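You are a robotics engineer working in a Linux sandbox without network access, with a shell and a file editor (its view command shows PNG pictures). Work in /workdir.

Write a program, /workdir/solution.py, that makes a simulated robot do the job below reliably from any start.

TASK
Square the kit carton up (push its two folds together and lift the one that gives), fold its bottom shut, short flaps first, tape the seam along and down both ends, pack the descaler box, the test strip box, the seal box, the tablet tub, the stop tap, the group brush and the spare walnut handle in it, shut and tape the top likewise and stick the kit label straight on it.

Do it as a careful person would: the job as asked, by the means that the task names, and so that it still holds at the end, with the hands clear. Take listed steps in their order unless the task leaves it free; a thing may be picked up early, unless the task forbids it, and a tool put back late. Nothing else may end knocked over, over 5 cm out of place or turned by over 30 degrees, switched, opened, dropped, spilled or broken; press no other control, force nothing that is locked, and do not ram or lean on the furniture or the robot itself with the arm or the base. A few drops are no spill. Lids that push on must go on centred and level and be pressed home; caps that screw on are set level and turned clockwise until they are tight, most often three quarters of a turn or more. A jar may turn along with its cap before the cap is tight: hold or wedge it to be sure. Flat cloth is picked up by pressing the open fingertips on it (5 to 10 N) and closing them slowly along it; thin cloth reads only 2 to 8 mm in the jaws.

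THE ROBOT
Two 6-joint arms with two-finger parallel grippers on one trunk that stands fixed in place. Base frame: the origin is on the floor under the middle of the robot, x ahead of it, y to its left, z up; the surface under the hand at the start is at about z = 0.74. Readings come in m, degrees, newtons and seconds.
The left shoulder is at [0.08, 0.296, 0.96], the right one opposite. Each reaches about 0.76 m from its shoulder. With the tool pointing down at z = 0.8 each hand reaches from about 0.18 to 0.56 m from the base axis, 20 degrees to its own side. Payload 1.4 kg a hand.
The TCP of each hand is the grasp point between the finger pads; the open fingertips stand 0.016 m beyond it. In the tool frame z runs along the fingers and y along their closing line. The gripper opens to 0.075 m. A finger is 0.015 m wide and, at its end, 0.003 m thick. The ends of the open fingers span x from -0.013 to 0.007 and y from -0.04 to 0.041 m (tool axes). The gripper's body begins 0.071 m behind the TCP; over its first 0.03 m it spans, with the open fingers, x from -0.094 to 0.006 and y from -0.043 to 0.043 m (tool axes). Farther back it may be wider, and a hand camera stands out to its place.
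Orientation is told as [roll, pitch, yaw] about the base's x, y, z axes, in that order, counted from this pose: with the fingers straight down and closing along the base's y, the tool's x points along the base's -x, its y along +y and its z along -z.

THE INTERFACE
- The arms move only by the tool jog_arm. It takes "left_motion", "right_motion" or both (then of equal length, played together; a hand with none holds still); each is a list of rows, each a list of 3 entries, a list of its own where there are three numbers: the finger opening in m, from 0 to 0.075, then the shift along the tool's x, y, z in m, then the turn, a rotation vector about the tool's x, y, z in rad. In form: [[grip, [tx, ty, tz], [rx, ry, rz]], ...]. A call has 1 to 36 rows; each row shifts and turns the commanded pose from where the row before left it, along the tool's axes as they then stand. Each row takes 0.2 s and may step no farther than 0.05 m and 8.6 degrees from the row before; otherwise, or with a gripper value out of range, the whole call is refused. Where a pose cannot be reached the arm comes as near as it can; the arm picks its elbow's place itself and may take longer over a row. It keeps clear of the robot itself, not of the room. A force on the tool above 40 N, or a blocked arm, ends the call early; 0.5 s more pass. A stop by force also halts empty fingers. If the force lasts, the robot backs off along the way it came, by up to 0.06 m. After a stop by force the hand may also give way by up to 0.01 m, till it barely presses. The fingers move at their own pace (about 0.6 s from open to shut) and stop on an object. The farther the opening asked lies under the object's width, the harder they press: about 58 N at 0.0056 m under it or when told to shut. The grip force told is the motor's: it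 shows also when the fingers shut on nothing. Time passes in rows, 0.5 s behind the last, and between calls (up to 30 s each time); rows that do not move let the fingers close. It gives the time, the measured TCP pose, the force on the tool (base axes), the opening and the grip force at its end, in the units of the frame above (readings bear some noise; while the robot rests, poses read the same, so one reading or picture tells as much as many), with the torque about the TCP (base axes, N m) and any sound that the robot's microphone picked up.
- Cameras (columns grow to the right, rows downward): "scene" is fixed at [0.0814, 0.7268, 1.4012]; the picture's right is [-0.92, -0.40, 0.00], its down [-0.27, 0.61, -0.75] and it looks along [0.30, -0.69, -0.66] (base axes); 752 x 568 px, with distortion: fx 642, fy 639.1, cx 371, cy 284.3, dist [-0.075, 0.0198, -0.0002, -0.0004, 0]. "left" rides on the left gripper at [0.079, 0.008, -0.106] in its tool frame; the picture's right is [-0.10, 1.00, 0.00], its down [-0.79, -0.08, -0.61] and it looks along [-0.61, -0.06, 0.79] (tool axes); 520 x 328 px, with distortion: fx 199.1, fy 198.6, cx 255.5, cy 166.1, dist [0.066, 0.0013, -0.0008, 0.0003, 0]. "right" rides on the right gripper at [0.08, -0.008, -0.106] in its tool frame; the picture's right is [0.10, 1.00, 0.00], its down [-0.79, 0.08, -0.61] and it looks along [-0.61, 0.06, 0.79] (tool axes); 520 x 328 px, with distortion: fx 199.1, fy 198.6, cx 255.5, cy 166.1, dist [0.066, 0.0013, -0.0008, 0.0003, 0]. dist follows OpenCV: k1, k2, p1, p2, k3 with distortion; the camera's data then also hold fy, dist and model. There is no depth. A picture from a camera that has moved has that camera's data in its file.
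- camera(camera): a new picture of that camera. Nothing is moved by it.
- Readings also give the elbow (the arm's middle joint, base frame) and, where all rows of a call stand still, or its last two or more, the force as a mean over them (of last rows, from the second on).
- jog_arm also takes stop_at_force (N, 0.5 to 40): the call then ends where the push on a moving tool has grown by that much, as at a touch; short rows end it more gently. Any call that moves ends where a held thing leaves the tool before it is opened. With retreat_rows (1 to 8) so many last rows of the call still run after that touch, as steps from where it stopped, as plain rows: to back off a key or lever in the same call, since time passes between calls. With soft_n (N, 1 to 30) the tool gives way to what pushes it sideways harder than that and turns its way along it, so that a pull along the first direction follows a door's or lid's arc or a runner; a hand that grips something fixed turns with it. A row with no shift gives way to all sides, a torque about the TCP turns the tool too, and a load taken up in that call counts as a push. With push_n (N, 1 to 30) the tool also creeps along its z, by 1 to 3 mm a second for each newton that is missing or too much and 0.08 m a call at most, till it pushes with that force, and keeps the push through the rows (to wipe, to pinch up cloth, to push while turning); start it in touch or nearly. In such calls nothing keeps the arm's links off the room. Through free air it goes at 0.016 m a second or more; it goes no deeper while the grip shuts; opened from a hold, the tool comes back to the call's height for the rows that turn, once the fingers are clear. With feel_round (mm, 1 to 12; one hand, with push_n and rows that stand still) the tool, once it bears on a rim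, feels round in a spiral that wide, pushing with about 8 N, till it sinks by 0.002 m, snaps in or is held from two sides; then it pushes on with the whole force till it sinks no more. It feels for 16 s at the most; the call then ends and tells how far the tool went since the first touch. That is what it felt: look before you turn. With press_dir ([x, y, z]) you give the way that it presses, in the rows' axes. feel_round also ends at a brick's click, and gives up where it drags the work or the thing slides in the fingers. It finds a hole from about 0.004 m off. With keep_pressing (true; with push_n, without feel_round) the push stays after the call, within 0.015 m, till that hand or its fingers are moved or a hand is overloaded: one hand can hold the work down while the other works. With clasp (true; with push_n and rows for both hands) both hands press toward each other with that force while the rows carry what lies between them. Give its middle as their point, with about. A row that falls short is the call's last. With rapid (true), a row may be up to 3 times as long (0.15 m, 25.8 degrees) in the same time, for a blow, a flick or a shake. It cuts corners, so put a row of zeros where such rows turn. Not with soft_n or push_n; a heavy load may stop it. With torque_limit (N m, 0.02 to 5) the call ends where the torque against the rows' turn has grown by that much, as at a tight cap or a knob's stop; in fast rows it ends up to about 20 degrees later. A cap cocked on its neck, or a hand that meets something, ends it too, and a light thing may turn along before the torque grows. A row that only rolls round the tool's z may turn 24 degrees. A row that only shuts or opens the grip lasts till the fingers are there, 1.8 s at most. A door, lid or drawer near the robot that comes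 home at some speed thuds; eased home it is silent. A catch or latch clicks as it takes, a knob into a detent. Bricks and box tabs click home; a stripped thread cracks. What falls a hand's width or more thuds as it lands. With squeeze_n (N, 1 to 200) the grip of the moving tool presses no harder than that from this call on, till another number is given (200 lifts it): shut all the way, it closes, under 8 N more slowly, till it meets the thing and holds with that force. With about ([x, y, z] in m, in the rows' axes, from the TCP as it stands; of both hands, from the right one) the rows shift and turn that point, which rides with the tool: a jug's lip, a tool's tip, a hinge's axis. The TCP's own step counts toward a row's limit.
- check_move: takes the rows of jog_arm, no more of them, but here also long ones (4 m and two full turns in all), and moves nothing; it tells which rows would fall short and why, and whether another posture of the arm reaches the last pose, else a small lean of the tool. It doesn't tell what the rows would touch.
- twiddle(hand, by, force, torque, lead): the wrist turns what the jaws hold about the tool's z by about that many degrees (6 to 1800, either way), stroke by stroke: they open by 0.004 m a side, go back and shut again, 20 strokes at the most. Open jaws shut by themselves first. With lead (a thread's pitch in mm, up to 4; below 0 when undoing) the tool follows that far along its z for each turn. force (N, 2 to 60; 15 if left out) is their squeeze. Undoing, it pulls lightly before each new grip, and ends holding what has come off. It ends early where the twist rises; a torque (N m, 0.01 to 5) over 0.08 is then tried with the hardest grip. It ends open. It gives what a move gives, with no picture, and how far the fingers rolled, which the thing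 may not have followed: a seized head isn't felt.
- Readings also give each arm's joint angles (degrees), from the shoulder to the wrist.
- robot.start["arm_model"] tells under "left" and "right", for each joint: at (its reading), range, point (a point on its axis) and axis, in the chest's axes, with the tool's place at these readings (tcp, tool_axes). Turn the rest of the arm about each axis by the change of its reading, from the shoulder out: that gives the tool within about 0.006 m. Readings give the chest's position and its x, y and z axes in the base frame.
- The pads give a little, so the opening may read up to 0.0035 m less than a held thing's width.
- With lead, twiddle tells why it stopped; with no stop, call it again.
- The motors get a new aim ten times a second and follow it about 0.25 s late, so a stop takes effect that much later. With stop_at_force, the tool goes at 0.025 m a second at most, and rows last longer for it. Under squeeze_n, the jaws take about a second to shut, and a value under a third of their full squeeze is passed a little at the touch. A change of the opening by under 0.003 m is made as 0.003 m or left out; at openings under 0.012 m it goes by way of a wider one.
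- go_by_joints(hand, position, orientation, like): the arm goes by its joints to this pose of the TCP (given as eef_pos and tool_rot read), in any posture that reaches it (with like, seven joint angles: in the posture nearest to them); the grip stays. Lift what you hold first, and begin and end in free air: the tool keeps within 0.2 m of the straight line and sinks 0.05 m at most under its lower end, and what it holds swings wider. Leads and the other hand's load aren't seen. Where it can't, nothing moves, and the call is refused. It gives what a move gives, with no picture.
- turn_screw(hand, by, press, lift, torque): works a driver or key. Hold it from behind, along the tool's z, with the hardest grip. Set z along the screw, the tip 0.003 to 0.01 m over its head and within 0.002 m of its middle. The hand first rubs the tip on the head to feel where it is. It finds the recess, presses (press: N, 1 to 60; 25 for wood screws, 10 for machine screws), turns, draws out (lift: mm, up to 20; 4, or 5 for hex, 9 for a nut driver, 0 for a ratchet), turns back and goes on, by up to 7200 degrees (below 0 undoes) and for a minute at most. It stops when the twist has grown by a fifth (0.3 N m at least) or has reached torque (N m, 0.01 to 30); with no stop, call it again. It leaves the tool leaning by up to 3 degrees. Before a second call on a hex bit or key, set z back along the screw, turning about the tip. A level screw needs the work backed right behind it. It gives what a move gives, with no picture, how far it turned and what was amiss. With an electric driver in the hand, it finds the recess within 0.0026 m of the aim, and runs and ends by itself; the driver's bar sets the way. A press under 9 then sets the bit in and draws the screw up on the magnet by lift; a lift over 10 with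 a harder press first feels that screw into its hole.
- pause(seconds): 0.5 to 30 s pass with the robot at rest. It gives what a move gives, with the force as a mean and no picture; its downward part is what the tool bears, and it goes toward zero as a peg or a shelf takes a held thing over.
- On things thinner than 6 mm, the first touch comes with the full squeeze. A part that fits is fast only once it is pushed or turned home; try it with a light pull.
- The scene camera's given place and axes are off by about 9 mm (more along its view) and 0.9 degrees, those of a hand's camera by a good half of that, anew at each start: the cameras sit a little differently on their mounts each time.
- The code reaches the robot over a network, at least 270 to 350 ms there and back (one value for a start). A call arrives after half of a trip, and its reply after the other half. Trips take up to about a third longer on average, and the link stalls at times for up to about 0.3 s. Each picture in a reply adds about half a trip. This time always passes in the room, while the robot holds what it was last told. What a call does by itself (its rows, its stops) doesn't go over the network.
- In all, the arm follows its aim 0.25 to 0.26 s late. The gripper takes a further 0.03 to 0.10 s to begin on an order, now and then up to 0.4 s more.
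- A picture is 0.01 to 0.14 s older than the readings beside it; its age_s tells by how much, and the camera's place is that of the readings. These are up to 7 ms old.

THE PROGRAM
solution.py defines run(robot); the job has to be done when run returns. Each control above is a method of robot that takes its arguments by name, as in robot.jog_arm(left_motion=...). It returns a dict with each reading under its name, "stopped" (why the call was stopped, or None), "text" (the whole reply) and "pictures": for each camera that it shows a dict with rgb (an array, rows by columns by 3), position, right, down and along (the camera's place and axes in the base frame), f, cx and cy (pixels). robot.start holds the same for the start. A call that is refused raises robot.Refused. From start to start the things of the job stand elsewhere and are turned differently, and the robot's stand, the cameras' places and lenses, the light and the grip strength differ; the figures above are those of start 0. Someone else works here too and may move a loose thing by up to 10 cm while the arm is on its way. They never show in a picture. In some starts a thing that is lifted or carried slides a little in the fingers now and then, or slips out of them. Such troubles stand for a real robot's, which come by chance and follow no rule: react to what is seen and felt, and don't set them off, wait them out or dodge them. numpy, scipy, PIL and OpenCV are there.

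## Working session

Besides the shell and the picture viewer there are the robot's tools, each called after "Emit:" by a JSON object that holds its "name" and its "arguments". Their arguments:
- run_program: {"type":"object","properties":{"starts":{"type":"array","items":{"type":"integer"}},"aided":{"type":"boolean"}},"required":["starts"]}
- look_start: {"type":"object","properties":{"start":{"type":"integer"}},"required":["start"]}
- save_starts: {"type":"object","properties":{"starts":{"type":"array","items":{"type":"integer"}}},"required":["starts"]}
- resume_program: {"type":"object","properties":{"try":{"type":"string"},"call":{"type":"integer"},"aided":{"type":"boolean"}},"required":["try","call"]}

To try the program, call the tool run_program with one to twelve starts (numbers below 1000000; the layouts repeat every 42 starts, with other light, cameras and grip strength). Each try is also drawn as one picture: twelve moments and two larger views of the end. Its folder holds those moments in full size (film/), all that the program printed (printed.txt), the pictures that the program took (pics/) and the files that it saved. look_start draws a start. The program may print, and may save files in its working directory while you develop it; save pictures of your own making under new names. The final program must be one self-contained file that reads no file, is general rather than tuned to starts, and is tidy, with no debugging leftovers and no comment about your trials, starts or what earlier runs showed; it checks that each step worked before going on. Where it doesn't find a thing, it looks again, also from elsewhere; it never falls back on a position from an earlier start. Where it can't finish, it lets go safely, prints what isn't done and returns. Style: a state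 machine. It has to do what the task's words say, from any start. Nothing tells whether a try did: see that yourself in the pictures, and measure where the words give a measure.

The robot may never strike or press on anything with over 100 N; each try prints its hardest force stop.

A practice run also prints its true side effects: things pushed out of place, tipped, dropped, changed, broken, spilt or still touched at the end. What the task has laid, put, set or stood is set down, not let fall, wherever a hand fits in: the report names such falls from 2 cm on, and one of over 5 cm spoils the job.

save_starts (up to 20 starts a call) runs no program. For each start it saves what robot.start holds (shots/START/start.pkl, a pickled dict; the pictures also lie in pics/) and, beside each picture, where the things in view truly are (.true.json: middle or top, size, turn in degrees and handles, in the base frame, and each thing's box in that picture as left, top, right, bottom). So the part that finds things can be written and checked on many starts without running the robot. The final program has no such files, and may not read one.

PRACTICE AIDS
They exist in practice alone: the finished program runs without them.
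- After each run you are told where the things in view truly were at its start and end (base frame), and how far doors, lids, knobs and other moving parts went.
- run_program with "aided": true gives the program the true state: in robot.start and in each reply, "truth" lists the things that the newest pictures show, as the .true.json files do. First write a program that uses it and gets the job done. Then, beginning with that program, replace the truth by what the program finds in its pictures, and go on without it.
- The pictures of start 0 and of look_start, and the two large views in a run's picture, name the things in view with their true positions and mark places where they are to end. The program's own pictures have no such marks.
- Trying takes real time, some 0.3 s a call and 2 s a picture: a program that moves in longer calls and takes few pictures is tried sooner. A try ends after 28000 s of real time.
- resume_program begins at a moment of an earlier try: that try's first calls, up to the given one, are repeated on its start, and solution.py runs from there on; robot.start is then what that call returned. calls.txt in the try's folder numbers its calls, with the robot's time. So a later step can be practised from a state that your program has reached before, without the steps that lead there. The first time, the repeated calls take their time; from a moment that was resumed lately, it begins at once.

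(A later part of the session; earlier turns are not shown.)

```bash
cd /workdir && cat src/things.py
```

```text
# ---------------------------------------------------------------- finding things in pictures

# Tones of the materials as log red/green, log blue/green and log green, less those of the table.
TONES = {"table": [(0, 0, 0), (-0.02, -0.01, -0.6), (0.1, 0.03, 0.1)],
         "green": [(-0.3, -0.26, -0.3), (-0.5, -0.36, -0.9), (-0.15, -0.17, -0.2)],
         "blue": [(-0.1, 0.62, -0.5), (-0.12, 0.48, -0.9)],
         "yellow": [(0.5, -0.95, 0), (0.5, -0.85, -0.7)],
         "orange": [(0.95, -0.53, -0.4), (0.97, -0.55, -1.1)],
         "cardboard": [(0.56, -0.22, -0.3), (0.54, -0.25, -1.1)],
         "brass": [(0.48, -0.52, -0.5), (0.25, -0.55, -0.7)],
         "tape": [(0.73, -0.5, -0.45)],
         "red": [(1.3, 0.02, -0.8)],
         "walnut": [(0.88, -0.16, -1.0)],
         "black": [(0.3, 0.1, -1.2), (0.25, 0.05, -2.0)],
         "white": [(0.35, 0.12, 0.35), (0.34, 0.05, 0.05)],
         "grey": [(0.33, 0.05, -0.45)]}
MATERIALS = list(TONES) + ["hidden"]
TONE_WEIGHTS = np.float32([1, 1, 0.3])


def tones(picture):
    logs = np.log(cv2.GaussianBlur(picture.rgb.astype(np.float32), (0, 0), 0.7) + 8)
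    return np.dstack([logs[..., 0] - logs[..., 1], logs[..., 2] - logs[..., 1], logs[..., 1]])


def grid(xs, ys, height=0.0):
    return np.stack(np.broadcast_arrays(xs[:, None], ys[None], TABLE + height), -1)


def table_tone(pictures):
    """The table's tone in the pictures of one camera."""
    points = grid(np.arange(0.3, 0.62, 0.01), np.arange(-0.5, 0.5, 0.01))
    seen = np.vstack([picture.sample(tones(picture), points)[picture.sample(1 - picture.hidden, points) > 0]
                      for picture in pictures])
    green = seen[(seen[:, 0] - 0.5 * seen[:, 1] < -0.05) & (seen[:, 1] < 0.1) & (seen[:, 2] > 3.8)]
    return np.median(green, 0) if len(green) > 50 else vec(-0.34, -0.15, 5.05)


def classify(picture, table):
    """Gives each pixel the number of its material."""
    picture.hide_stand()
    own = (tones(picture) - np.float32(table)) * TONE_WEIGHTS
    known = np.float32(sum(TONES.values(), [])) * TONE_WEIGHTS
    numbers = np.repeat(np.arange(len(TONES)), [len(some) for some in TONES.values()])
    picture.labels = np.uint8(numbers[(own @ known.T - (known ** 2).sum(1) / 2).argmax(-1)])
    picture.labels[picture.hidden > 0] = MATERIALS.index("hidden")


def showing(picture, *materials):
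    return np.isin(picture.labels, [MATERIALS.index(name) for name in materials])


def evidence(picture, materials, others=-0.3):
    """How much each pixel speaks for a thing of these materials. Print on it and its blurred rim count as its own,
    and so does what shows through the carton's opening."""
    own = cv2.morphologyEx(np.uint8(showing(picture, *materials)), cv2.MORPH_CLOSE, np.ones((5, 5), np.uint8))
    if "cardboard" in materials:
        _, patches, sizes, _ = cv2.connectedComponentsWithStats(1 - (own | picture.hidden))
        own |= (patches > 0) & (sizes[patches, cv2.CC_STAT_AREA] < 0.02 * own.size) & ~showing(picture, "table", "white")
    rim = (cv2.dilate(own, np.ones((3, 3), np.uint8)) > 0) & (others > -0.5)
    worth = np.select([picture.hidden > 0, own > 0, showing(picture, "table"), rim], [0, 1, -1, 1], others)
    return cv2.GaussianBlur(np.float32(worth), (0, 0), 1.0)


def slab(x0, x1, half, z0, z1):
    return np.array([[x, y, z] for x in (x0, x1) for y in (-half, half) for z in (z0, z1)])


def disc(x, y, radius, z0, z1):
    return np.array([vec(x, y, z) + radius * heading(a) for a in range(0, 360, 20) for z in (z0, z1)])


class Window:
    """The part of a picture round some convex parts, enlarged, with what each pixel is worth."""

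    def __init__(self, picture, parts, worth):
        self.picture = picture
        pixels, depths = picture.project(np.vstack(parts))
        margin = 0.03 * picture.focus[0] / max(depths.min(), 0.05)
        self.corner = np.maximum(pixels.min(0) - margin, 0)
        extent = np.maximum(np.minimum(pixels.max(0) + margin, picture.rgb.shape[1::-1]) - self.corner, 1)
        self.zoom = np.clip(300 / extent.max(), 1, 4)
        cut = lambda image: cv2.warpAffine(image, self.zoom * np.c_[np.eye(2), -self.corner], (extent * self.zoom).astype(int))
        self.shown = cut(np.float32(picture.hidden == 0)) * (depths.min() > 0.03)
        self.seen = float(np.vdot(self.cover(parts), self.shown))
        whole = cv2.contourArea(cv2.convexHull(np.float32(pixels))) * self.zoom ** 2
        self.share = min(1.0, self.seen / max(min(whole, sum(map(cv2.contourArea, self.outlines(parts))) / 256), 1))
        self.worth = cut(worth(picture)) if self.seen > 100 else None

    def outlines(self, parts):
        return [cv2.convexHull(np.clip((self.picture.project(part)[0] - self.corner) * self.zoom * 16, -1e5, 1e5).astype(np.int32))
                for part in parts]

    def cover(self, parts):
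        mask = np.zeros(self.shown.shape, np.float32)
        for outline in self.outlines(parts):
            cv2.fillConvexPoly(mask, outline, 1, cv2.LINE_8, 4)
        return mask


@dataclass
class Fit:
    """Fitted values, how many pixels speak for them, their share of the outline, and how many whole views there are."""
    values: np.ndarray
    support: float = 0.0
    agreement: float = 0.0
    views: float = 0.0


def fit_outline(parts_of, values, steps, pictures, materials, others=-0.3):
    """Changes the values, in ever smaller steps, till the outline of parts_of(values) lies on the materials."""
    values, steps = vec(*values), vec(*steps)
    windows = [Window(picture, parts_of(values), lambda picture: evidence(picture, materials, others)) for picture in pictures]
    windows = sorted((window for window in windows if window.worth is not None),
                     key=lambda window: -window.seen * window.share / window.zoom ** 2)[:6]
    if not windows:
        return Fit(values)

    def score(values):
        parts = parts_of(values)
        return sum(float(np.vdot(window.cover(parts), window.worth)) / window.zoom ** 2 for window in windows)

    best = score(values)
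    for size in (1, 0.5, 0.25, 0.12):
        for _ in range(8):
            before = best
            for step in np.diag(steps * size)[steps > 0]:
                for sign in (1, -1):
                    other = score(values + sign * step)
                    if other > best:
                        best, values = other, values + sign * step
                        break
            if best == before:
                break
    seen = [float(np.vdot(window.cover(parts_of(values)), window.shown)) for window in windows]
    area = sum(max(now, window.seen) / window.zoom ** 2 for now, window in zip(seen, windows))
    return Fit(values, best, best / area, sum(window.share for window in windows))


@dataclass(eq=False)
class Thing:
    """A rigid thing, known by the outline of its convex parts in their materials. Its axes stand on the table.
    It is gripped across its y, at `hold` (x and the fingertips' height), where it is `width` wide;
    the line of the jaws may slope by up to `tilt`."""
    name: str
    materials: list
    parts: list
    size: tuple
    others: float = -0.3
    least: float = 0.33
    yaws: range = range(0, 360, 15)
    offset: np.ndarray = 0.0
    leaning: float = 0.0
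    hold: tuple = (0.0, 0.005)
    width: float = 0.0
    tilt: float = 0.0
    squeeze: float = 10.0
    weight: float = 0.4
    balls: np.ndarray = None
    at: np.ndarray = None
    yaw: float = 0.0
    misses: int = 0

    def placed(self, values):
        return [on_table(values) + part @ turn(Z, values[2]).T for part in self.parts]

    def block(self):
        middle, axes, half = block(self.at + turn(Z, self.yaw) @ (self.offset + np.zeros(3)), self.yaw, self.size)
        return middle, axes @ turn(X, -self.leaning), half

    def guesses(self, pictures, near, within, allowed):
        """The likeliest places and turns: where the parts' tops show their materials, with something else round them."""
        cell = 0.004 if self.size[0] < 0.2 else 0.008
        half = int(np.abs(np.vstack(self.parts)[:, :2]).max() * 1.42 / cell) + 5
        xs, ys = (np.arange(-within - half * cell, within + half * cell, cell) + middle for middle in near[:2])
        images = [evidence(picture, self.materials, -1.0) for picture in pictures]
        maps = []
        for part in self.parts:
            points = grid(xs, ys, np.median(part[:, 2]) if self.size[2] < 0.1 else 0.0)
            views = np.array([picture.sample(image, points) * (unit(picture.place - points)[..., 2] > 0.5)
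                              for picture, image in zip(pictures, images)])
            maps.append(np.float32(views.sum(0) / (np.abs(views).sum(0) + 0.3)))
        found, barred = [], ~allowed(grid(xs[half:-half], ys[half:-half]))
        for yaw in self.yaws:
            feet = np.zeros((len(self.parts), 2 * half + 1, 2 * half + 1), np.uint8)
            for foot, part in zip(feet, self.parts):
                outline = ((part @ turn(Z, yaw).T)[:, 1::-1] / cell + half) * 16
                cv2.fillConvexPoly(foot, cv2.convexHull(outline.astype(np.int32)), 1, cv2.LINE_8, 4)
            ring = cv2.dilate(feet.max(0), np.ones((9, 9), np.uint8)) - cv2.dilate(feet.max(0), np.ones((3, 3), np.uint8))
            match = sum(cv2.matchTemplate(seen, np.float32(foot / feet.sum() - ring / ring.sum() / len(maps)), cv2.TM_CCORR)
                        for seen, foot in zip(maps, feet))
            match[barred] = -9
            i, j = np.unravel_index(match.argmax(), match.shape)
            found.append((match[i, j], xs[i + half], ys[j + half], yaw))
        found.sort(reverse=True)
        return [found[0][1:]] + [guess[1:] for guess in found if abs(wrap(guess[3] - found[0][3])) > 60][:1]

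    def fit(self, pictures, guess):
        steps = (0.004, 0.004, min(6.0, 0.5 / self.size[0]) * (len(self.yaws) > 1))
        return fit_outline(self.placed, guess, steps, pictures, self.materials, self.others)

    def find(self, pictures, near, within, allowed):
        """Looks for the thing round a place; tells whether it was seen."""
        fits = [self.fit(pictures, guess) for guess in self.guesses(pictures, near, within, allowed)]
        fit = max(fits, key=lambda fit: fit.agreement * min(fit.views, 1))
        if fit.agreement * min(fit.views / 0.6, 1) < self.least or fit.views < 0.4 or not allowed(on_table(fit.values)):
            return False
        self.at, self.yaw = on_table(fit.values), wrap(fit.values[2])
        return True

    def confirm(self, pictures):
        """Whether close pictures show the thing about where it is known to be; if so, the place is made exact."""
        fit = self.fit(pictures, vec(*self.at[:2], self.yaw))
        at, yaw = on_table(fit.values), fit.values[2]
        if fit.agreement < 0.45 or fit.views < 0.2 or norm(at - self.at) > 0.012 or abs(yaw - self.yaw) > 12:
            return False
        self.at, self.yaw = at, yaw
        return True


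def box_thing(name, material, length, width, height):
    return Thing(name, [material], [slab(-length / 2, length / 2, width / 2, 0, height)], (length, width, height),
                 others=-0.1, yaws=range(0, 180, 15), hold=(0.0, height - 0.018), width=width, tilt=bearing((width, height - 0.006)), squeeze=8.0)


def kit_items():
    return [box_thing("descaler box", "green", 0.095, 0.048, 0.034),
            box_thing("test strip box", "orange", 0.075, 0.034, 0.022),
            box_thing("seal box", "yellow", 0.06, 0.05, 0.026),
            Thing("tablet tub", ["blue"], [disc(0, 0, 0.026, 0.03, 0.039)], (0.052, 0.052, 0.039),
                  others=-0.6, yaws=range(1), hold=(0.0, 0.018), width=0.052),
            Thing("stop tap", ["brass", "red"], [slab(-0.026, 0.026, 0.0105, 0, 0.021), slab(-0.019, 0.019, 0.005, 0.03, 0.036)],
                  (0.052, 0.024, 0.036), others=0.0, yaws=range(0, 180, 15), width=0.022, tilt=18.0, squeeze=20.0, weight=1.0),
            Thing("group brush", ["black"], [slab(-0.0635, 0.04, 0.006, 0.001, 0.012), slab(0.04, 0.0635, 0.009, 0, 0.026)],
                  (0.127, 0.022, 0.03), others=0.6, hold=(0.01, 0.003), width=0.013, tilt=28.0, squeeze=20.0),
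            Thing("spare walnut handle", ["walnut"], [slab(-0.0575, 0.01, 0.013, 0.002, 0.026), slab(0.01, 0.042, 0.009, 0.005, 0.023),
                                                      slab(0.042, 0.0575, 0.004, 0.01, 0.018)],
                  (0.115, 0.032, 0.028), others=0.6, hold=(-0.008, 0.005), width=0.03, tilt=43.0, squeeze=20.0)]


def tools():
    facing = range(-135, -44, 9)
    leaflet = np.vstack([slab(-0.21, 0.21, 0.096, 0, 0), slab(-0.21, 0.21, 0, 0.265, 0.265) + 0.07 * Y])
    gun_balls = np.array([[x, 0, 0.029, 0.018] for x in (-0.05, -0.02, 0.01, 0.04)]
                         + [[x, y, 0.029, 0.032] for x, y in ((0.075, 0.005), (0.19, -0.018), (0.228, -0.024))]
                         + [[0.135 + 0.03 * cos(a), 0.027 + 0.03 * sin(a), 0.029, 0.032] for a in range(0, 360, 60)])
    return [Thing("tape gun", ["blue"], [slab(-0.06, 0.06, 0.011, 0.014, 0.044), disc(0.135, 0.027, 0.037, 0.05, 0.055)],
                  (0.307, 0.125, 0.058), others=-0.6, offset=vec(0.094, 0.018, 0),
                  hold=(0.04, 0.008), width=0.022, squeeze=200.0, weight=4.0, balls=gun_balls),
            Thing("label", ["white"], [slab(-0.038, 0.038, 0.057, 0.075, 0.075)], (0.12, 0.148, 0.075),
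                  others=-0.8, least=0.55, yaws=facing, offset=0.012 * Y),
            Thing("leaflet", ["white", "grey"], [leaflet], (0.42, 0.17, 0.36), others=0.0, yaws=facing, leaning=25.0)]


def table_edges(pictures):
    """The table's near right and far left corner."""
    xs, ys = np.arange(0.05, 0.9, 0.005), np.arange(-0.5, 0.9, 0.005)
    seen = sum(picture.sample(np.float32(showing(picture, "table")), grid(xs, ys)) for picture in pictures) > 1.5
    near, left = xs[np.argmax(seen.sum(1) > 30)], ys[::-1][np.argmax(seen.sum(0)[::-1] > 25)]
    return vec(near, left - 1.29), vec(near + 0.68, left)


# ---------------------------------------------------------------- the carton

LENGTH, WIDTH, FLAP, BOARD = 0.24, 0.17, 0.086, 0.004
LONG_HINGE, SHORT_HINGE = 0.051, 0.047      # from the walls' middle
CARTON = ["cardboard", "tape"]


@dataclass(frozen=True, eq=False)
class Carton:
    """The carton's pose and shape. Its long walls run along `yaw`, to the right, and meet the short ones at
    `skew` degrees. Lying, `at` is under the lowest wall's middle; standing, under the tube's middle.
    `folds` tells how far the near, right, far and left flap are folded at the end that is up, or lying, that
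    faces the robot. `shut` tells whether the other end is closed."""
    at: np.ndarray
    yaw: float
    skew: float = 2.0
    standing: bool = False
    folds: tuple = (0.0, 0.0, 0.0, 0.0)
    shut: bool = False
    labelled: bool = False

    @property
    def along(self):
        return heading(self.yaw)

    @property
    def across(self):
        return heading(self.yaw + 90)

    @property
    def middle(self):
        if self.standing:
            return self.at + (LONG_HINGE + (BOARD / 2 if self.shut else FLAP)) * Z
        return self.at + BOARD * Z + WIDTH / 2 * (cos(self.skew) * self.along + sin(self.skew) * Z)

    @property
    def top(self):
        return self.middle + (LONG_HINGE + BOARD / 2) * Z

    @property
    def values(self):
        return vec(*self.at[:2], self.yaw, self.skew, *self.folds[::2])

    def changed(self, values):
        return replace(self, at=on_table(values), yaw=values[2], skew=float(np.clip(values[3], 1, 135)),
                       folds=(min(values[4], 90.0), self.folds[1], min(values[5], 90.0), self.folds[3]))

    def moved(self, x, y, yaw):
        return replace(self, at=on_table((x, y)), yaw=yaw)

    def near(self, other, distance, degrees):
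        return norm(self.at - other.at) < distance and abs(self.yaw - other.yaw) < degrees

    def towards(self, other, share):
        return self.changed(self.values + share * (other.values - self.values))

    def way_to(self, *goals):
        """This carton on its way to these places in turn, in small steps."""
        way = [self]
        for goal in goals:
            count = int(max(norm(goal.at - way[-1].at) / 0.012, abs(goal.yaw - way[-1].yaw) / 4)) + 1
            way += [way[-1].towards(goal, share) for share in np.arange(1, count + 1) / count]
        return way

    def panels(self):
        """Walls and flaps, each as its middle, its axes and half its extent."""
        u, middle = self.along, self.middle
        axis, normal = (Z, self.across) if self.standing else (-self.across, Z)
        e = cos(self.skew) * u + sin(self.skew) * normal
        panels = []
        for way, length, offset, hinge, fold in zip((u, e, -u, -e), (LENGTH, WIDTH) * 2,
                                                    (-WIDTH * e, LENGTH * u, WIDTH * e, -LENGTH * u),
                                                    (LONG_HINGE, SHORT_HINGE) * 2, self.folds):
            inward = np.cross(axis, way)
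            wall = middle + offset / 2 - BOARD / 2 * inward
            panels.append((wall, np.column_stack([way, axis, inward]), vec(length / 2, hinge, BOARD / 2)))
            for end, angle in ((axis, fold), (-axis, 90.0 * self.shut)):
                flap = cos(angle) * end + sin(angle) * inward
                panels.append((wall + hinge * end + FLAP / 2 * flap, np.column_stack([way, flap, np.cross(way, flap)]),
                               vec(length / 2 - 0.002, FLAP / 2, BOARD / 2)))
        return panels

    def parts(self):
        return [middle + CORNERS * half @ axes.T for middle, axes, half in self.panels()]

    def block(self):
        local = (np.vstack(self.parts()) - self.at) @ turn(Z, self.yaw)
        low, high = local.min(0), local.max(0)
        return block(self.at + turn(Z, self.yaw) @ (low + high) / 2, self.yaw, (*(high - low)[:2], high[2]))

    def fitted(self, pictures):
        """The carton like this one that suits the pictures best, and its fit."""
        tube, springing = self.folds[1] == 0 and not self.shut, self.folds[1] == 90 and self.folds[0] < 90
        steps = (0.008, 0.008, 3.0, 6.0 * tube, 10.0 * springing, 10.0 * springing)
        carton, materials = self, CARTON + ["white"] * self.labelled
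        for _ in range(4):
            fit = fit_outline(lambda values: self.changed(values).parts(), carton.values, steps, pictures, materials, others=-0.6)
            before, carton = carton, self.changed(fit.values)
            if norm(carton.at - before.at) < 0.005:
                break
        return carton, fit

    def sought(self, pictures):
        """This carton at the place and turn, not far from its own, where the pictures show most of it."""
        images = [evidence(picture, CARTON, -0.6) for picture in pictures]
        middles = grid(*(np.arange(-0.24, 0.25, 0.02) + middle for middle in self.at[:2])).reshape(-1, 3)
        points = np.vstack([middle + 0.8 * CORNERS[::2] * half @ axes.T for middle, axes, half in self.panels()]) - self.at
        turns = range(-40, 41, 8)
        worth = np.array([sum(picture.sample(image, middles[:, None] + points @ turn(Z, by).T).sum(1)
                              for picture, image in zip(pictures, images)) for by in turns])
        i, j = np.unravel_index(worth.argmax(), worth.shape)
        return self.moved(*middles[j, :2], self.yaw + turns[i])


def flat_carton(pictures, allowed):
    """Searches the table for the flat carton."""
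    sheet = Thing("carton", ["cardboard"], [slab(-0.12, 0.29, 0.135, 0, 0.01)], (0.41, 0.27, 0.01), yaws=range(-135, -44, 6))
    x, y, yaw = sheet.guesses(pictures, vec(0.4, 0), 0.25, allowed)[0]
    return Carton(on_table((x, y)), yaw).fitted(pictures)
```

```bash
cd /workdir && cat src/survey.py src/tape.py
```

```text
# ---------------------------------------------------------------- looking

def parked(hand):
    return Pose(vec(0.27, 0.42 * hand.arm.side, 0.99), DOWN)


class Watcher(Rig):
    """The robot with what it has seen of the table."""

    def __init__(self, robot):
        super().__init__(robot)
        self.calibration = Calibration()
        self.table_tones, self.edges = {}, None
        self.carton, self.or_else, self.astray = None, [], []
        self.items = kit_items()
        self.gun, self.label, self.leaflet = tools()

    def standing_about(self, without=()):
        return [thing for thing in (self.gun, self.label, self.leaflet, *self.items)
                if thing.at is not None and thing not in without]

    def obstacles(self, without=()):
        if self.carton is None:
            return [block(vec(0.6, 0), 0, (0.9, 1.6, 0.1)), block(vec(0.82, 0), 0, (0.4, 1.0, 0.32))]
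        blocks = [thing.block() for thing in self.standing_about(without)]
        if "opening" in without:
            return blocks + self.carton.panels()[::3] + self.carton.panels()[1::3]
        return blocks + [self.carton.block()] * ("carton" not in without)

    def on_the_table(self, points, inside=0.0):
        return ((points[..., :2] > self.edges[0] + inside) & (points[..., :2] < self.edges[1] - inside)).all(-1)

    def picture(self, hand=None):
        name = hand.name if hand else "scene"
        picture = Picture(self.take({**self.reply, "heard": None, **self.robot.camera(camera=name)})["pictures"][name], hand)
        self.calibration.apply([picture])
        for other in self.hands.values():
            if other is not hand:
                middles, radii = other.balls()
                picture.hide(middles[0], radii)
        if name in self.table_tones:
            classify(picture, self.table_tones[name])
        return picture

    def park(self, *hands):
        for hand in hands:
            self.swing(hand, parked(hand))

    def make_way(self, hand, aside=0.25):
        """Parks the other arm, unless it is so far on its own side."""
        other = self.other(hand)
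        if other.aim.p[1] * other.arm.side < aside and not other.holds:
            self.park(other)

    def tour(self, hand, poses):
        """Pictures from these poses, taken in a short order."""
        pictures, poses = [], list(poses)
        while poses:
            pose = poses.pop(int(np.argmin([joint_distance(hand.q, hand.arm.solve(pose)) for pose in poses])))
            self.swing(hand, pose)
            self.pause(0.5)
            pictures.append(self.picture(hand))
        return pictures

    def overview(self, hand):
        """Poses from which a hand's camera shows its half of the table."""
        s = hand.arm.side
        return [view_of(on_table((x, s * y)), 0.36, s * azimuth, elevation) for x, y, azimuth, elevation in
                ((0.28, 0.0, -40, 72), (0.48, 0.0, -30, 65), (0.6, 0.22, -10, 60), (0.3, 0.3, 0, 76), (0.45, 0.45, 20, 68))]

    def calibrate(self):
        """Looks at the room from many postures and learns from it where cameras and hands truly are."""
        self.park(self.left, self.right)
        pictures = [self.picture()]
        chance = np.random.default_rng(int(self.reply["time_s"] // 60) + 1)
        for hand in self.hands.values():
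            poses = self.overview(hand)
            while len(poses) < 16:
                target = chance.uniform((0.45, -0.25, TABLE), (0.85, 0.25, 0.95))
                way = target - chance.uniform((0.15, -0.15, 0.92), (0.55, 0.5, 1.25)) * [1, hand.arm.side, 1]
                pose = view_of(target, norm(way), bearing(way), np.degrees(np.arcsin(-way[2] / norm(way))), chance.uniform(-100, 100))
                if hand.arm.reach(pose) > 8 and self.room(hand, hand.arm.inverse(pose))[0] > 0.04:
                    poses.append(pose)
            pictures += self.tour(hand, poses)
            self.park(hand)
        if self.calibration.fit(pictures) < 1000:
            raise Trouble("the cameras could not be calibrated")
        for hand in self.hands.values():
            hand.arm = self.calibration.arm(hand.name)
            hand.aim = hand.arm.forward(hand.wanted)
        for name in Calibration.PLACE:
            self.table_tones[name] = table_tone([picture for picture in pictures if picture.name == name])
        for picture in pictures:
            classify(picture, self.table_tones[picture.name])
        self.edges = table_edges(pictures)
        return pictures

    def spot(self, thing, pictures, near=vec(0.5, 0), within=0.6):
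        """Whether the pictures show a thing round this place. If so, it is known to be there."""
        big = [other.block() for other in self.standing_about([thing]) if other not in self.items]

        def allowed(points):
            return np.all([self.on_the_table(points, -0.02)] + [distance_to(points, obstacle) > 0 for obstacle in big], 0)
        return thing.find(pictures, near, within, allowed)

    def seek(self, *things, pictures=()):
        """Finds things wherever they are, if need be in new pictures from all round."""
        missing = [thing for thing in things if not (pictures and self.spot(thing, pictures))]
        pictures = []
        for hand in self.hands.values():
            if missing and not len(hand.held):
                poses = [pose + (self.clear_height() - min(pose.tip[2], self.clear_height())) * Z for pose in self.overview(hand)]
                pictures += self.tour(hand, [pose for pose in poses if self.ease({hand: [pose]}) > 0.005])
                self.park(hand)
                missing = [thing for thing in missing if not (pictures and self.spot(thing, pictures))]
        if missing:
            raise Trouble("not found: " + ", ".join(thing.name for thing in missing))

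    def clear_height(self):
        return TABLE + 0.05 + (self.carton.block()[2][2] if self.carton else 0.1)

    def take_view(self, hand, points, farthest=0.4, aside=0.12):
        """Takes a hand, so far to its own side of them, to where its camera shows these points."""
        self.make_way(hand, 0.0)
        s, middle = hand.arm.side, (points.min(0) + points.max(0)) / 2
        poses = {choice: view_of(middle + s * choice[0] * Y, farthest - choice[1], -s * choice[2], choice[3], dip=choice[4])
                 for choice in product((0.0, 0.12), (0, 0.05, 0.1), range(-45, 91, 15), (38, 50, 62, 74), (14, 24))}
        choices = [choice for choice, pose in poses.items() if s * (pose.p - middle)[1] > aside]
        choice, _ = self.easiest(choices, lambda choice: {hand: [poses[choice]]}, gap=OPEN, cost=lambda choice:
                                 0.05 * (1 - in_view(poses[choice], points)) + choice[1] / 20 + abs(choice[3] - 62) / 4000)
        self.swing(hand, poses[choice].opened(OPEN))

    def look_for(self, hand, thing):
        """Looks for a thing round the place where it was, and then everywhere."""
        self.take_view(hand, thing.block()[0] + thing.size[2] * Z + CORNERS * vec(0.1, 0.1, 0), 0.34, aside=-1.0)
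        self.pause(0.5)
        if not self.spot(thing, [self.picture(hand), self.picture()], thing.at, 0.13):
            self.seek(thing)

    def see_carton(self):
        """Looks at the carton from both sides: it is as expected, or else like the other guess that fits best."""
        expected = [self.carton, *self.or_else]
        pictures, hands = [], [hand for hand in self.hands.values() if not hand.holds]
        for attempt, farthest in enumerate((0.4, 0.5, 0.45)):
            for hand in hands:
                self.take_view(hand, np.vstack(self.carton.parts()), farthest)
            self.pause(0.5)
            pictures = pictures[-3:] + [self.picture(hand) for hand in (*hands, None)]
            guesses = [*expected, *(guess.sought(pictures) for guess in expected if attempt)]
            fits = [guess.fitted(pictures) for guess in guesses]
            carton, fit = max(fits, key=lambda pair: pair[1].support * (1.012 if pair is fits[0] else 1.0))
            agreement = fit.agreement * min(fit.views, 1.0)
            if agreement > 0.65:
                self.carton = carton
            if agreement > 0.8:
                self.or_else = []
                return pictures
        raise Trouble("the carton does not look as it should")


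# ---------------------------------------------------------------- taping

ROLLER, ROLLER_RADIUS = vec(0.235, -0.033, 0.023), 0.0115      # in the gun's axes, as it sags in the jaws
SEAM_END = LENGTH / 2 + BOARD / 2
TAIL = 0.055


def gun_grasp(gun):
    return replace(grasp_of(gun, 0, 6), gap=0.06)


def seam_axes(carton):
    """The way that the tape is drawn, the side that the right hand is on, and up."""
    return np.array([-carton.along, -carton.across, Z])


def gun_pose(carton, grasp, place, pitch, force=np.zeros(3)):
    """The right hand with the gun's roller at a place in the seam's axes, the handle raised by `pitch`."""
    way, side, _ = axes = seam_axes(carton)
    nose = -cos(pitch) * way - sin(pitch) * Z
    G, roller = np.column_stack([nose, np.cross(side, nose), side]), carton.top + place @ axes
    return Pose(roller + G @ (grasp.pose.p - ROLLER), G @ grasp.pose.R).pushing(force @ axes, roller)


def seam_hold(carton, height=0.0, down=0.0, along=0.0):
    """The left hand's open fingers, one on each long flap."""
    pose = tip_at(carton.top + 0.005 * carton.along + height * Z, flap_axes(carton.across, carton.along, 0, 28))
    return pose.pushing(along * carton.along - down * Z)


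def side_hold(carton, height=0.0, down=0.0, along=0.0):
    """The left hand's fingers on the far long flap, beside the gun's way."""
    u, w = carton.along, carton.across
    pose = tip_at(carton.top - 0.02 * u + 0.06 * w + height * Z, tool_axes(-Z - 0.58 * w + 0.25 * u, -w))
    return pose.pushing(along * u - down * Z)


def unpressed(carton):
    """The carton before its long flaps are pressed, which turns an empty one a little."""
    return replace(carton, yaw=carton.yaw - 5 * (not carton.shut))


def tape_shows(pictures, points, normal, across):
    """For each point on a face of the carton: whether most pictures that show it well have it in another colour
    than the board on both sides, or else whether none shows it."""
    patches = points[:, None] + vec(-0.008, 0.008, -0.055, -0.04, 0.04, 0.055)[:, None] * across
    votes = np.zeros(len(points))
    for picture in pictures:
        red, blue = (picture.sample(np.float32(tones(picture)[..., k]), patches) for k in (0, 1))
        taped = np.hypot(*(hue[:, :2].mean(1) - np.median(hue[:, 2:], 1) for hue in (red, blue))) > 0.07
        seen = (picture.sample(np.float32(showing(picture, "cardboard", "tape", "orange", "walnut", "brass", "black")), patches) > 0.99).all(1)
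        votes += seen * (unit(picture.place - points) @ normal > 0.33) * np.where(taped, 1, -0.9)
    return votes >= 0


class Stroke:
    """Leads the gun's roller over the carton. The wrist is soft, so each step makes up for what the last fell short."""

    def __init__(self, rig):
        self.rig, self.carton, self.grasp = rig, rig.carton, rig.right.holds[1]
        self.lead = np.zeros(3)

    def place(self):
        pose = self.rig.right.pose
        roller = pose.p + pose.R @ self.grasp.pose.R.T @ (ROLLER - self.grasp.pose.p)
        return seam_axes(self.carton) @ (roller - self.carton.top)

    def to(self, along, up, pitch, push=0.0, down=0.0, pressing=None):
        """One step, with a force along the seam and one downward. On the axis `pressing` the carton sets the place."""
        wanted = vec(along, 0, up)
        pose = gun_pose(self.carton, self.grasp, wanted + self.lead, pitch, vec(push, 0, -down))
        self.rig.move(self.rig.right, pose, step=0.012, turn_step=5, carrying=True)
        miss = wanted - self.place()
        if pressing is not None:
            miss[pressing] = -0.8 * self.lead[pressing]
        self.lead = np.clip(self.lead + 0.6 * miss, -0.04, 0.04)
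        return self.place()

    def on_top(self, along, up, pitch, push, down):
        """One step on the carton's top; returns the roller's height."""
        height = self.to(along, up, pitch, push, down, pressing=2)[2]
        if height < -0.012:
            raise Trouble("the roller has slipped off the top")
        return height


class Taper(Folder):
    """The robot with the tape gun."""

    def taping_spot(self):
        """The spot that the carton can be slid to by a flap and where a stroke is easiest."""
        wall, grasp = SEAM_END + ROLLER_RADIUS, gun_grasp(self.gun)
        places = ((-wall - 0.04, -TAIL, 106), (-wall, 0.012, 104), (wall - 0.02, 0.012, 34), (wall, -0.035, 32), (wall + 0.04, -TAIL, 62))

        def paths(spot):
            before = unpressed(spot)
            return {self.left: [seam_hold(spot, 0.08), seam_hold(spot), *[side_hold(spot)] * 3, long_pinch(before, 1, 29, -0.02),
                                long_push(self.left, before, 20) + 0.02 * (Z + spot.across)],
                    self.right: [gun_pose(spot, grasp, vec(along, 0, up), pitch) for along, up, pitch in places] + [parked(self.right)] * 2}
        best = on_table((0.455 if self.carton.shut else 0.44, 0))
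        held, self.right.held = self.right.held, balls_of(self.gun, grasp)
        try:
            return self.easiest(self.spots(range(-50, -25, 3)), paths, lambda spot: norm(spot.at - best) / 5 + abs(spot.yaw + 32) / 700,
                                without=["carton"], touch=0.02)[0]
        finally:
            self.right.held = held

    def tape_up_the_end(self, stroke):
        """Rolls the tape up the right end and over its edge. The force is eased there, or the roller would leap."""
        carton, left, wall = self.carton, self.left, -SEAM_END - ROLLER_RADIUS
        self.swing(self.right, gun_pose(carton, stroke.grasp, vec(wall - 0.04, 0, -0.04), 106), carrying=True)
        self.swing(left, seam_hold(carton, 0.085).opened(0.06))
        self.settle(left, within=0.003)
        self.move(left, seam_hold(carton, 0.045), seam_hold(carton, 0.02, 6), seam_hold(carton, 0, 14), step=0.008)
        for short in (0.025, 0.025, 0.005):
            stroke.to(wall - short, -TAIL, 106)
        stroke.to(wall, -TAIL, 106, 3, pressing=0)
        self.move(left, seam_hold(carton, 0, 16, 4))
        wall = stroke.to(wall, -TAIL, 106, 7, pressing=0)[0]
        for up in steps(-TAIL, 0.012, 0.0065):
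            if stroke.to(wall, up, 106, np.interp(up, (-0.024, -0.008), (7, 2)), pressing=0)[0] > wall + 0.005:
                break
        self.move(left, seam_hold(carton, 0, 16))
        for along in (0.016, *[0.026] * 5):
            if stroke.to(wall + along, 0.008, 102, 1, 1, 2)[0] > wall + 0.023:
                break
        for along, down in ((0.026, 4), (0.026, 8), (0.032, 9), (0.042, 10)):
            stroke.on_top(wall + along, 0.008, 106 - 280 * along, 2, down)
        return wall + along

    def tape_along(self, stroke, first):
        """Moves the holding hand aside and rolls the tape along the seam; returns the roller's height."""
        carton, left = self.carton, self.left
        self.move(left, left.pose + 0.01 * Z, left.pose + 0.04 * Z - 0.02 * carton.along, step=0.02)
        self.move(left, side_hold(carton, 0.03).opened(0.03), side_hold(carton), side_hold(carton, 0, 14), step=0.015)
        top = stroke.place()[2]
        for along in (*steps(first, 0.095, 0.018), 0.101, 0.107):
            height = stroke.on_top(along, top, np.interp(along, (first, 0.09), (92, 34)), 2, 7)
            top = max(height, top - 0.002)
        return top

    def tape_down_the_end(self, stroke, top):
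        """Rolls the tape over the left edge and down that end, and tips the gun so that its blade cuts."""
        carton, left, r = self.carton, self.left, ROLLER_RADIUS
        self.move(left, side_hold(carton, 0, 16, -3))
        for along in steps(0.103, SEAM_END + 0.03, 0.004):
            if stroke.to(along, top, 32, 1.5, 1, 2)[2] < top - 0.006:
                break
        wall = stroke.place()[0] + 0.002
        for push in (0, 0, -3, -7):
            wall = stroke.to(wall, top - r - 0.008, 32, push, 1, 0)[0]
        for up in steps(top - r - 0.008, top - r - TAIL + 0.008, 0.008):
            stroke.to(wall, up, 32, -7, 2, 0)
        self.heard = ""
        for pitch in (41, 49, 56, 63, 70):
            stroke.to(wall + max(0.0, 0.0314 * cos(112.5 - pitch) - r), up, pitch, -6, pressing=0)
            if "snap" in self.heard:
                break
        self.move(left, side_hold(carton, 0, 16))
        stroke.to(wall + 0.04, up, pitch)
        self.move(left, left.pose + 0.01 * Z, left.pose + 0.05 * Z + 0.03 * carton.across, step=0.02)

    def tape_holds(self):
        """Looks at both ends of the carton; tells whether tape lies down them and all along the seam."""
        carton, pictures = self.carton, []
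        u, w = carton.along, carton.across
        for hand in self.hands.values():
            s = hand.arm.side
            poses = {view: view_of(carton.top - s * SEAM_END * u - 0.02 * Z, view[0], bearing(s * u) + view[1], view[2], dip=26)
                     for view in product((0.2, 0.24, 0.17), range(-60, 61, 15), (35, 45, 55))}
            view, ease = self.easiest(poses, lambda view: {hand: [poses[view]]}, gap=OPEN,
                                      cost=lambda view: (1 - cos(view[1]) * cos(view[2])) / 25 + abs(view[0] - 0.2) / 10)
            if ease > 0.012:
                self.swing(hand, poses[view].opened(OPEN))
                self.pause(0.5)
                pictures.append(self.picture(hand))
        pictures.append(self.picture())
        seam = tape_shows(pictures, carton.top + np.linspace(-0.11, 0.11, 23)[:, None] * u, Z, w)
        ends = [tape_shows(pictures, carton.top + s * (SEAM_END + BOARD / 2) * u - steps(0.01, 0.038, 0.007)[:, None] * Z, s * u, w)
                for s in (-1, 1)]
        return seam.all() and np.all(ends)

    def draw_tape(self):
        """Holds the long flaps down and draws one strip up the right end, along the seam and down the left end."""
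        stroke, self.or_else = Stroke(self), [replace(self.carton, folds=(90.0,) * 4)]
        self.tape_down_the_end(stroke, self.tape_along(stroke, self.tape_up_the_end(stroke)))
        self.carton, self.or_else = self.or_else[0], [self.carton]
```

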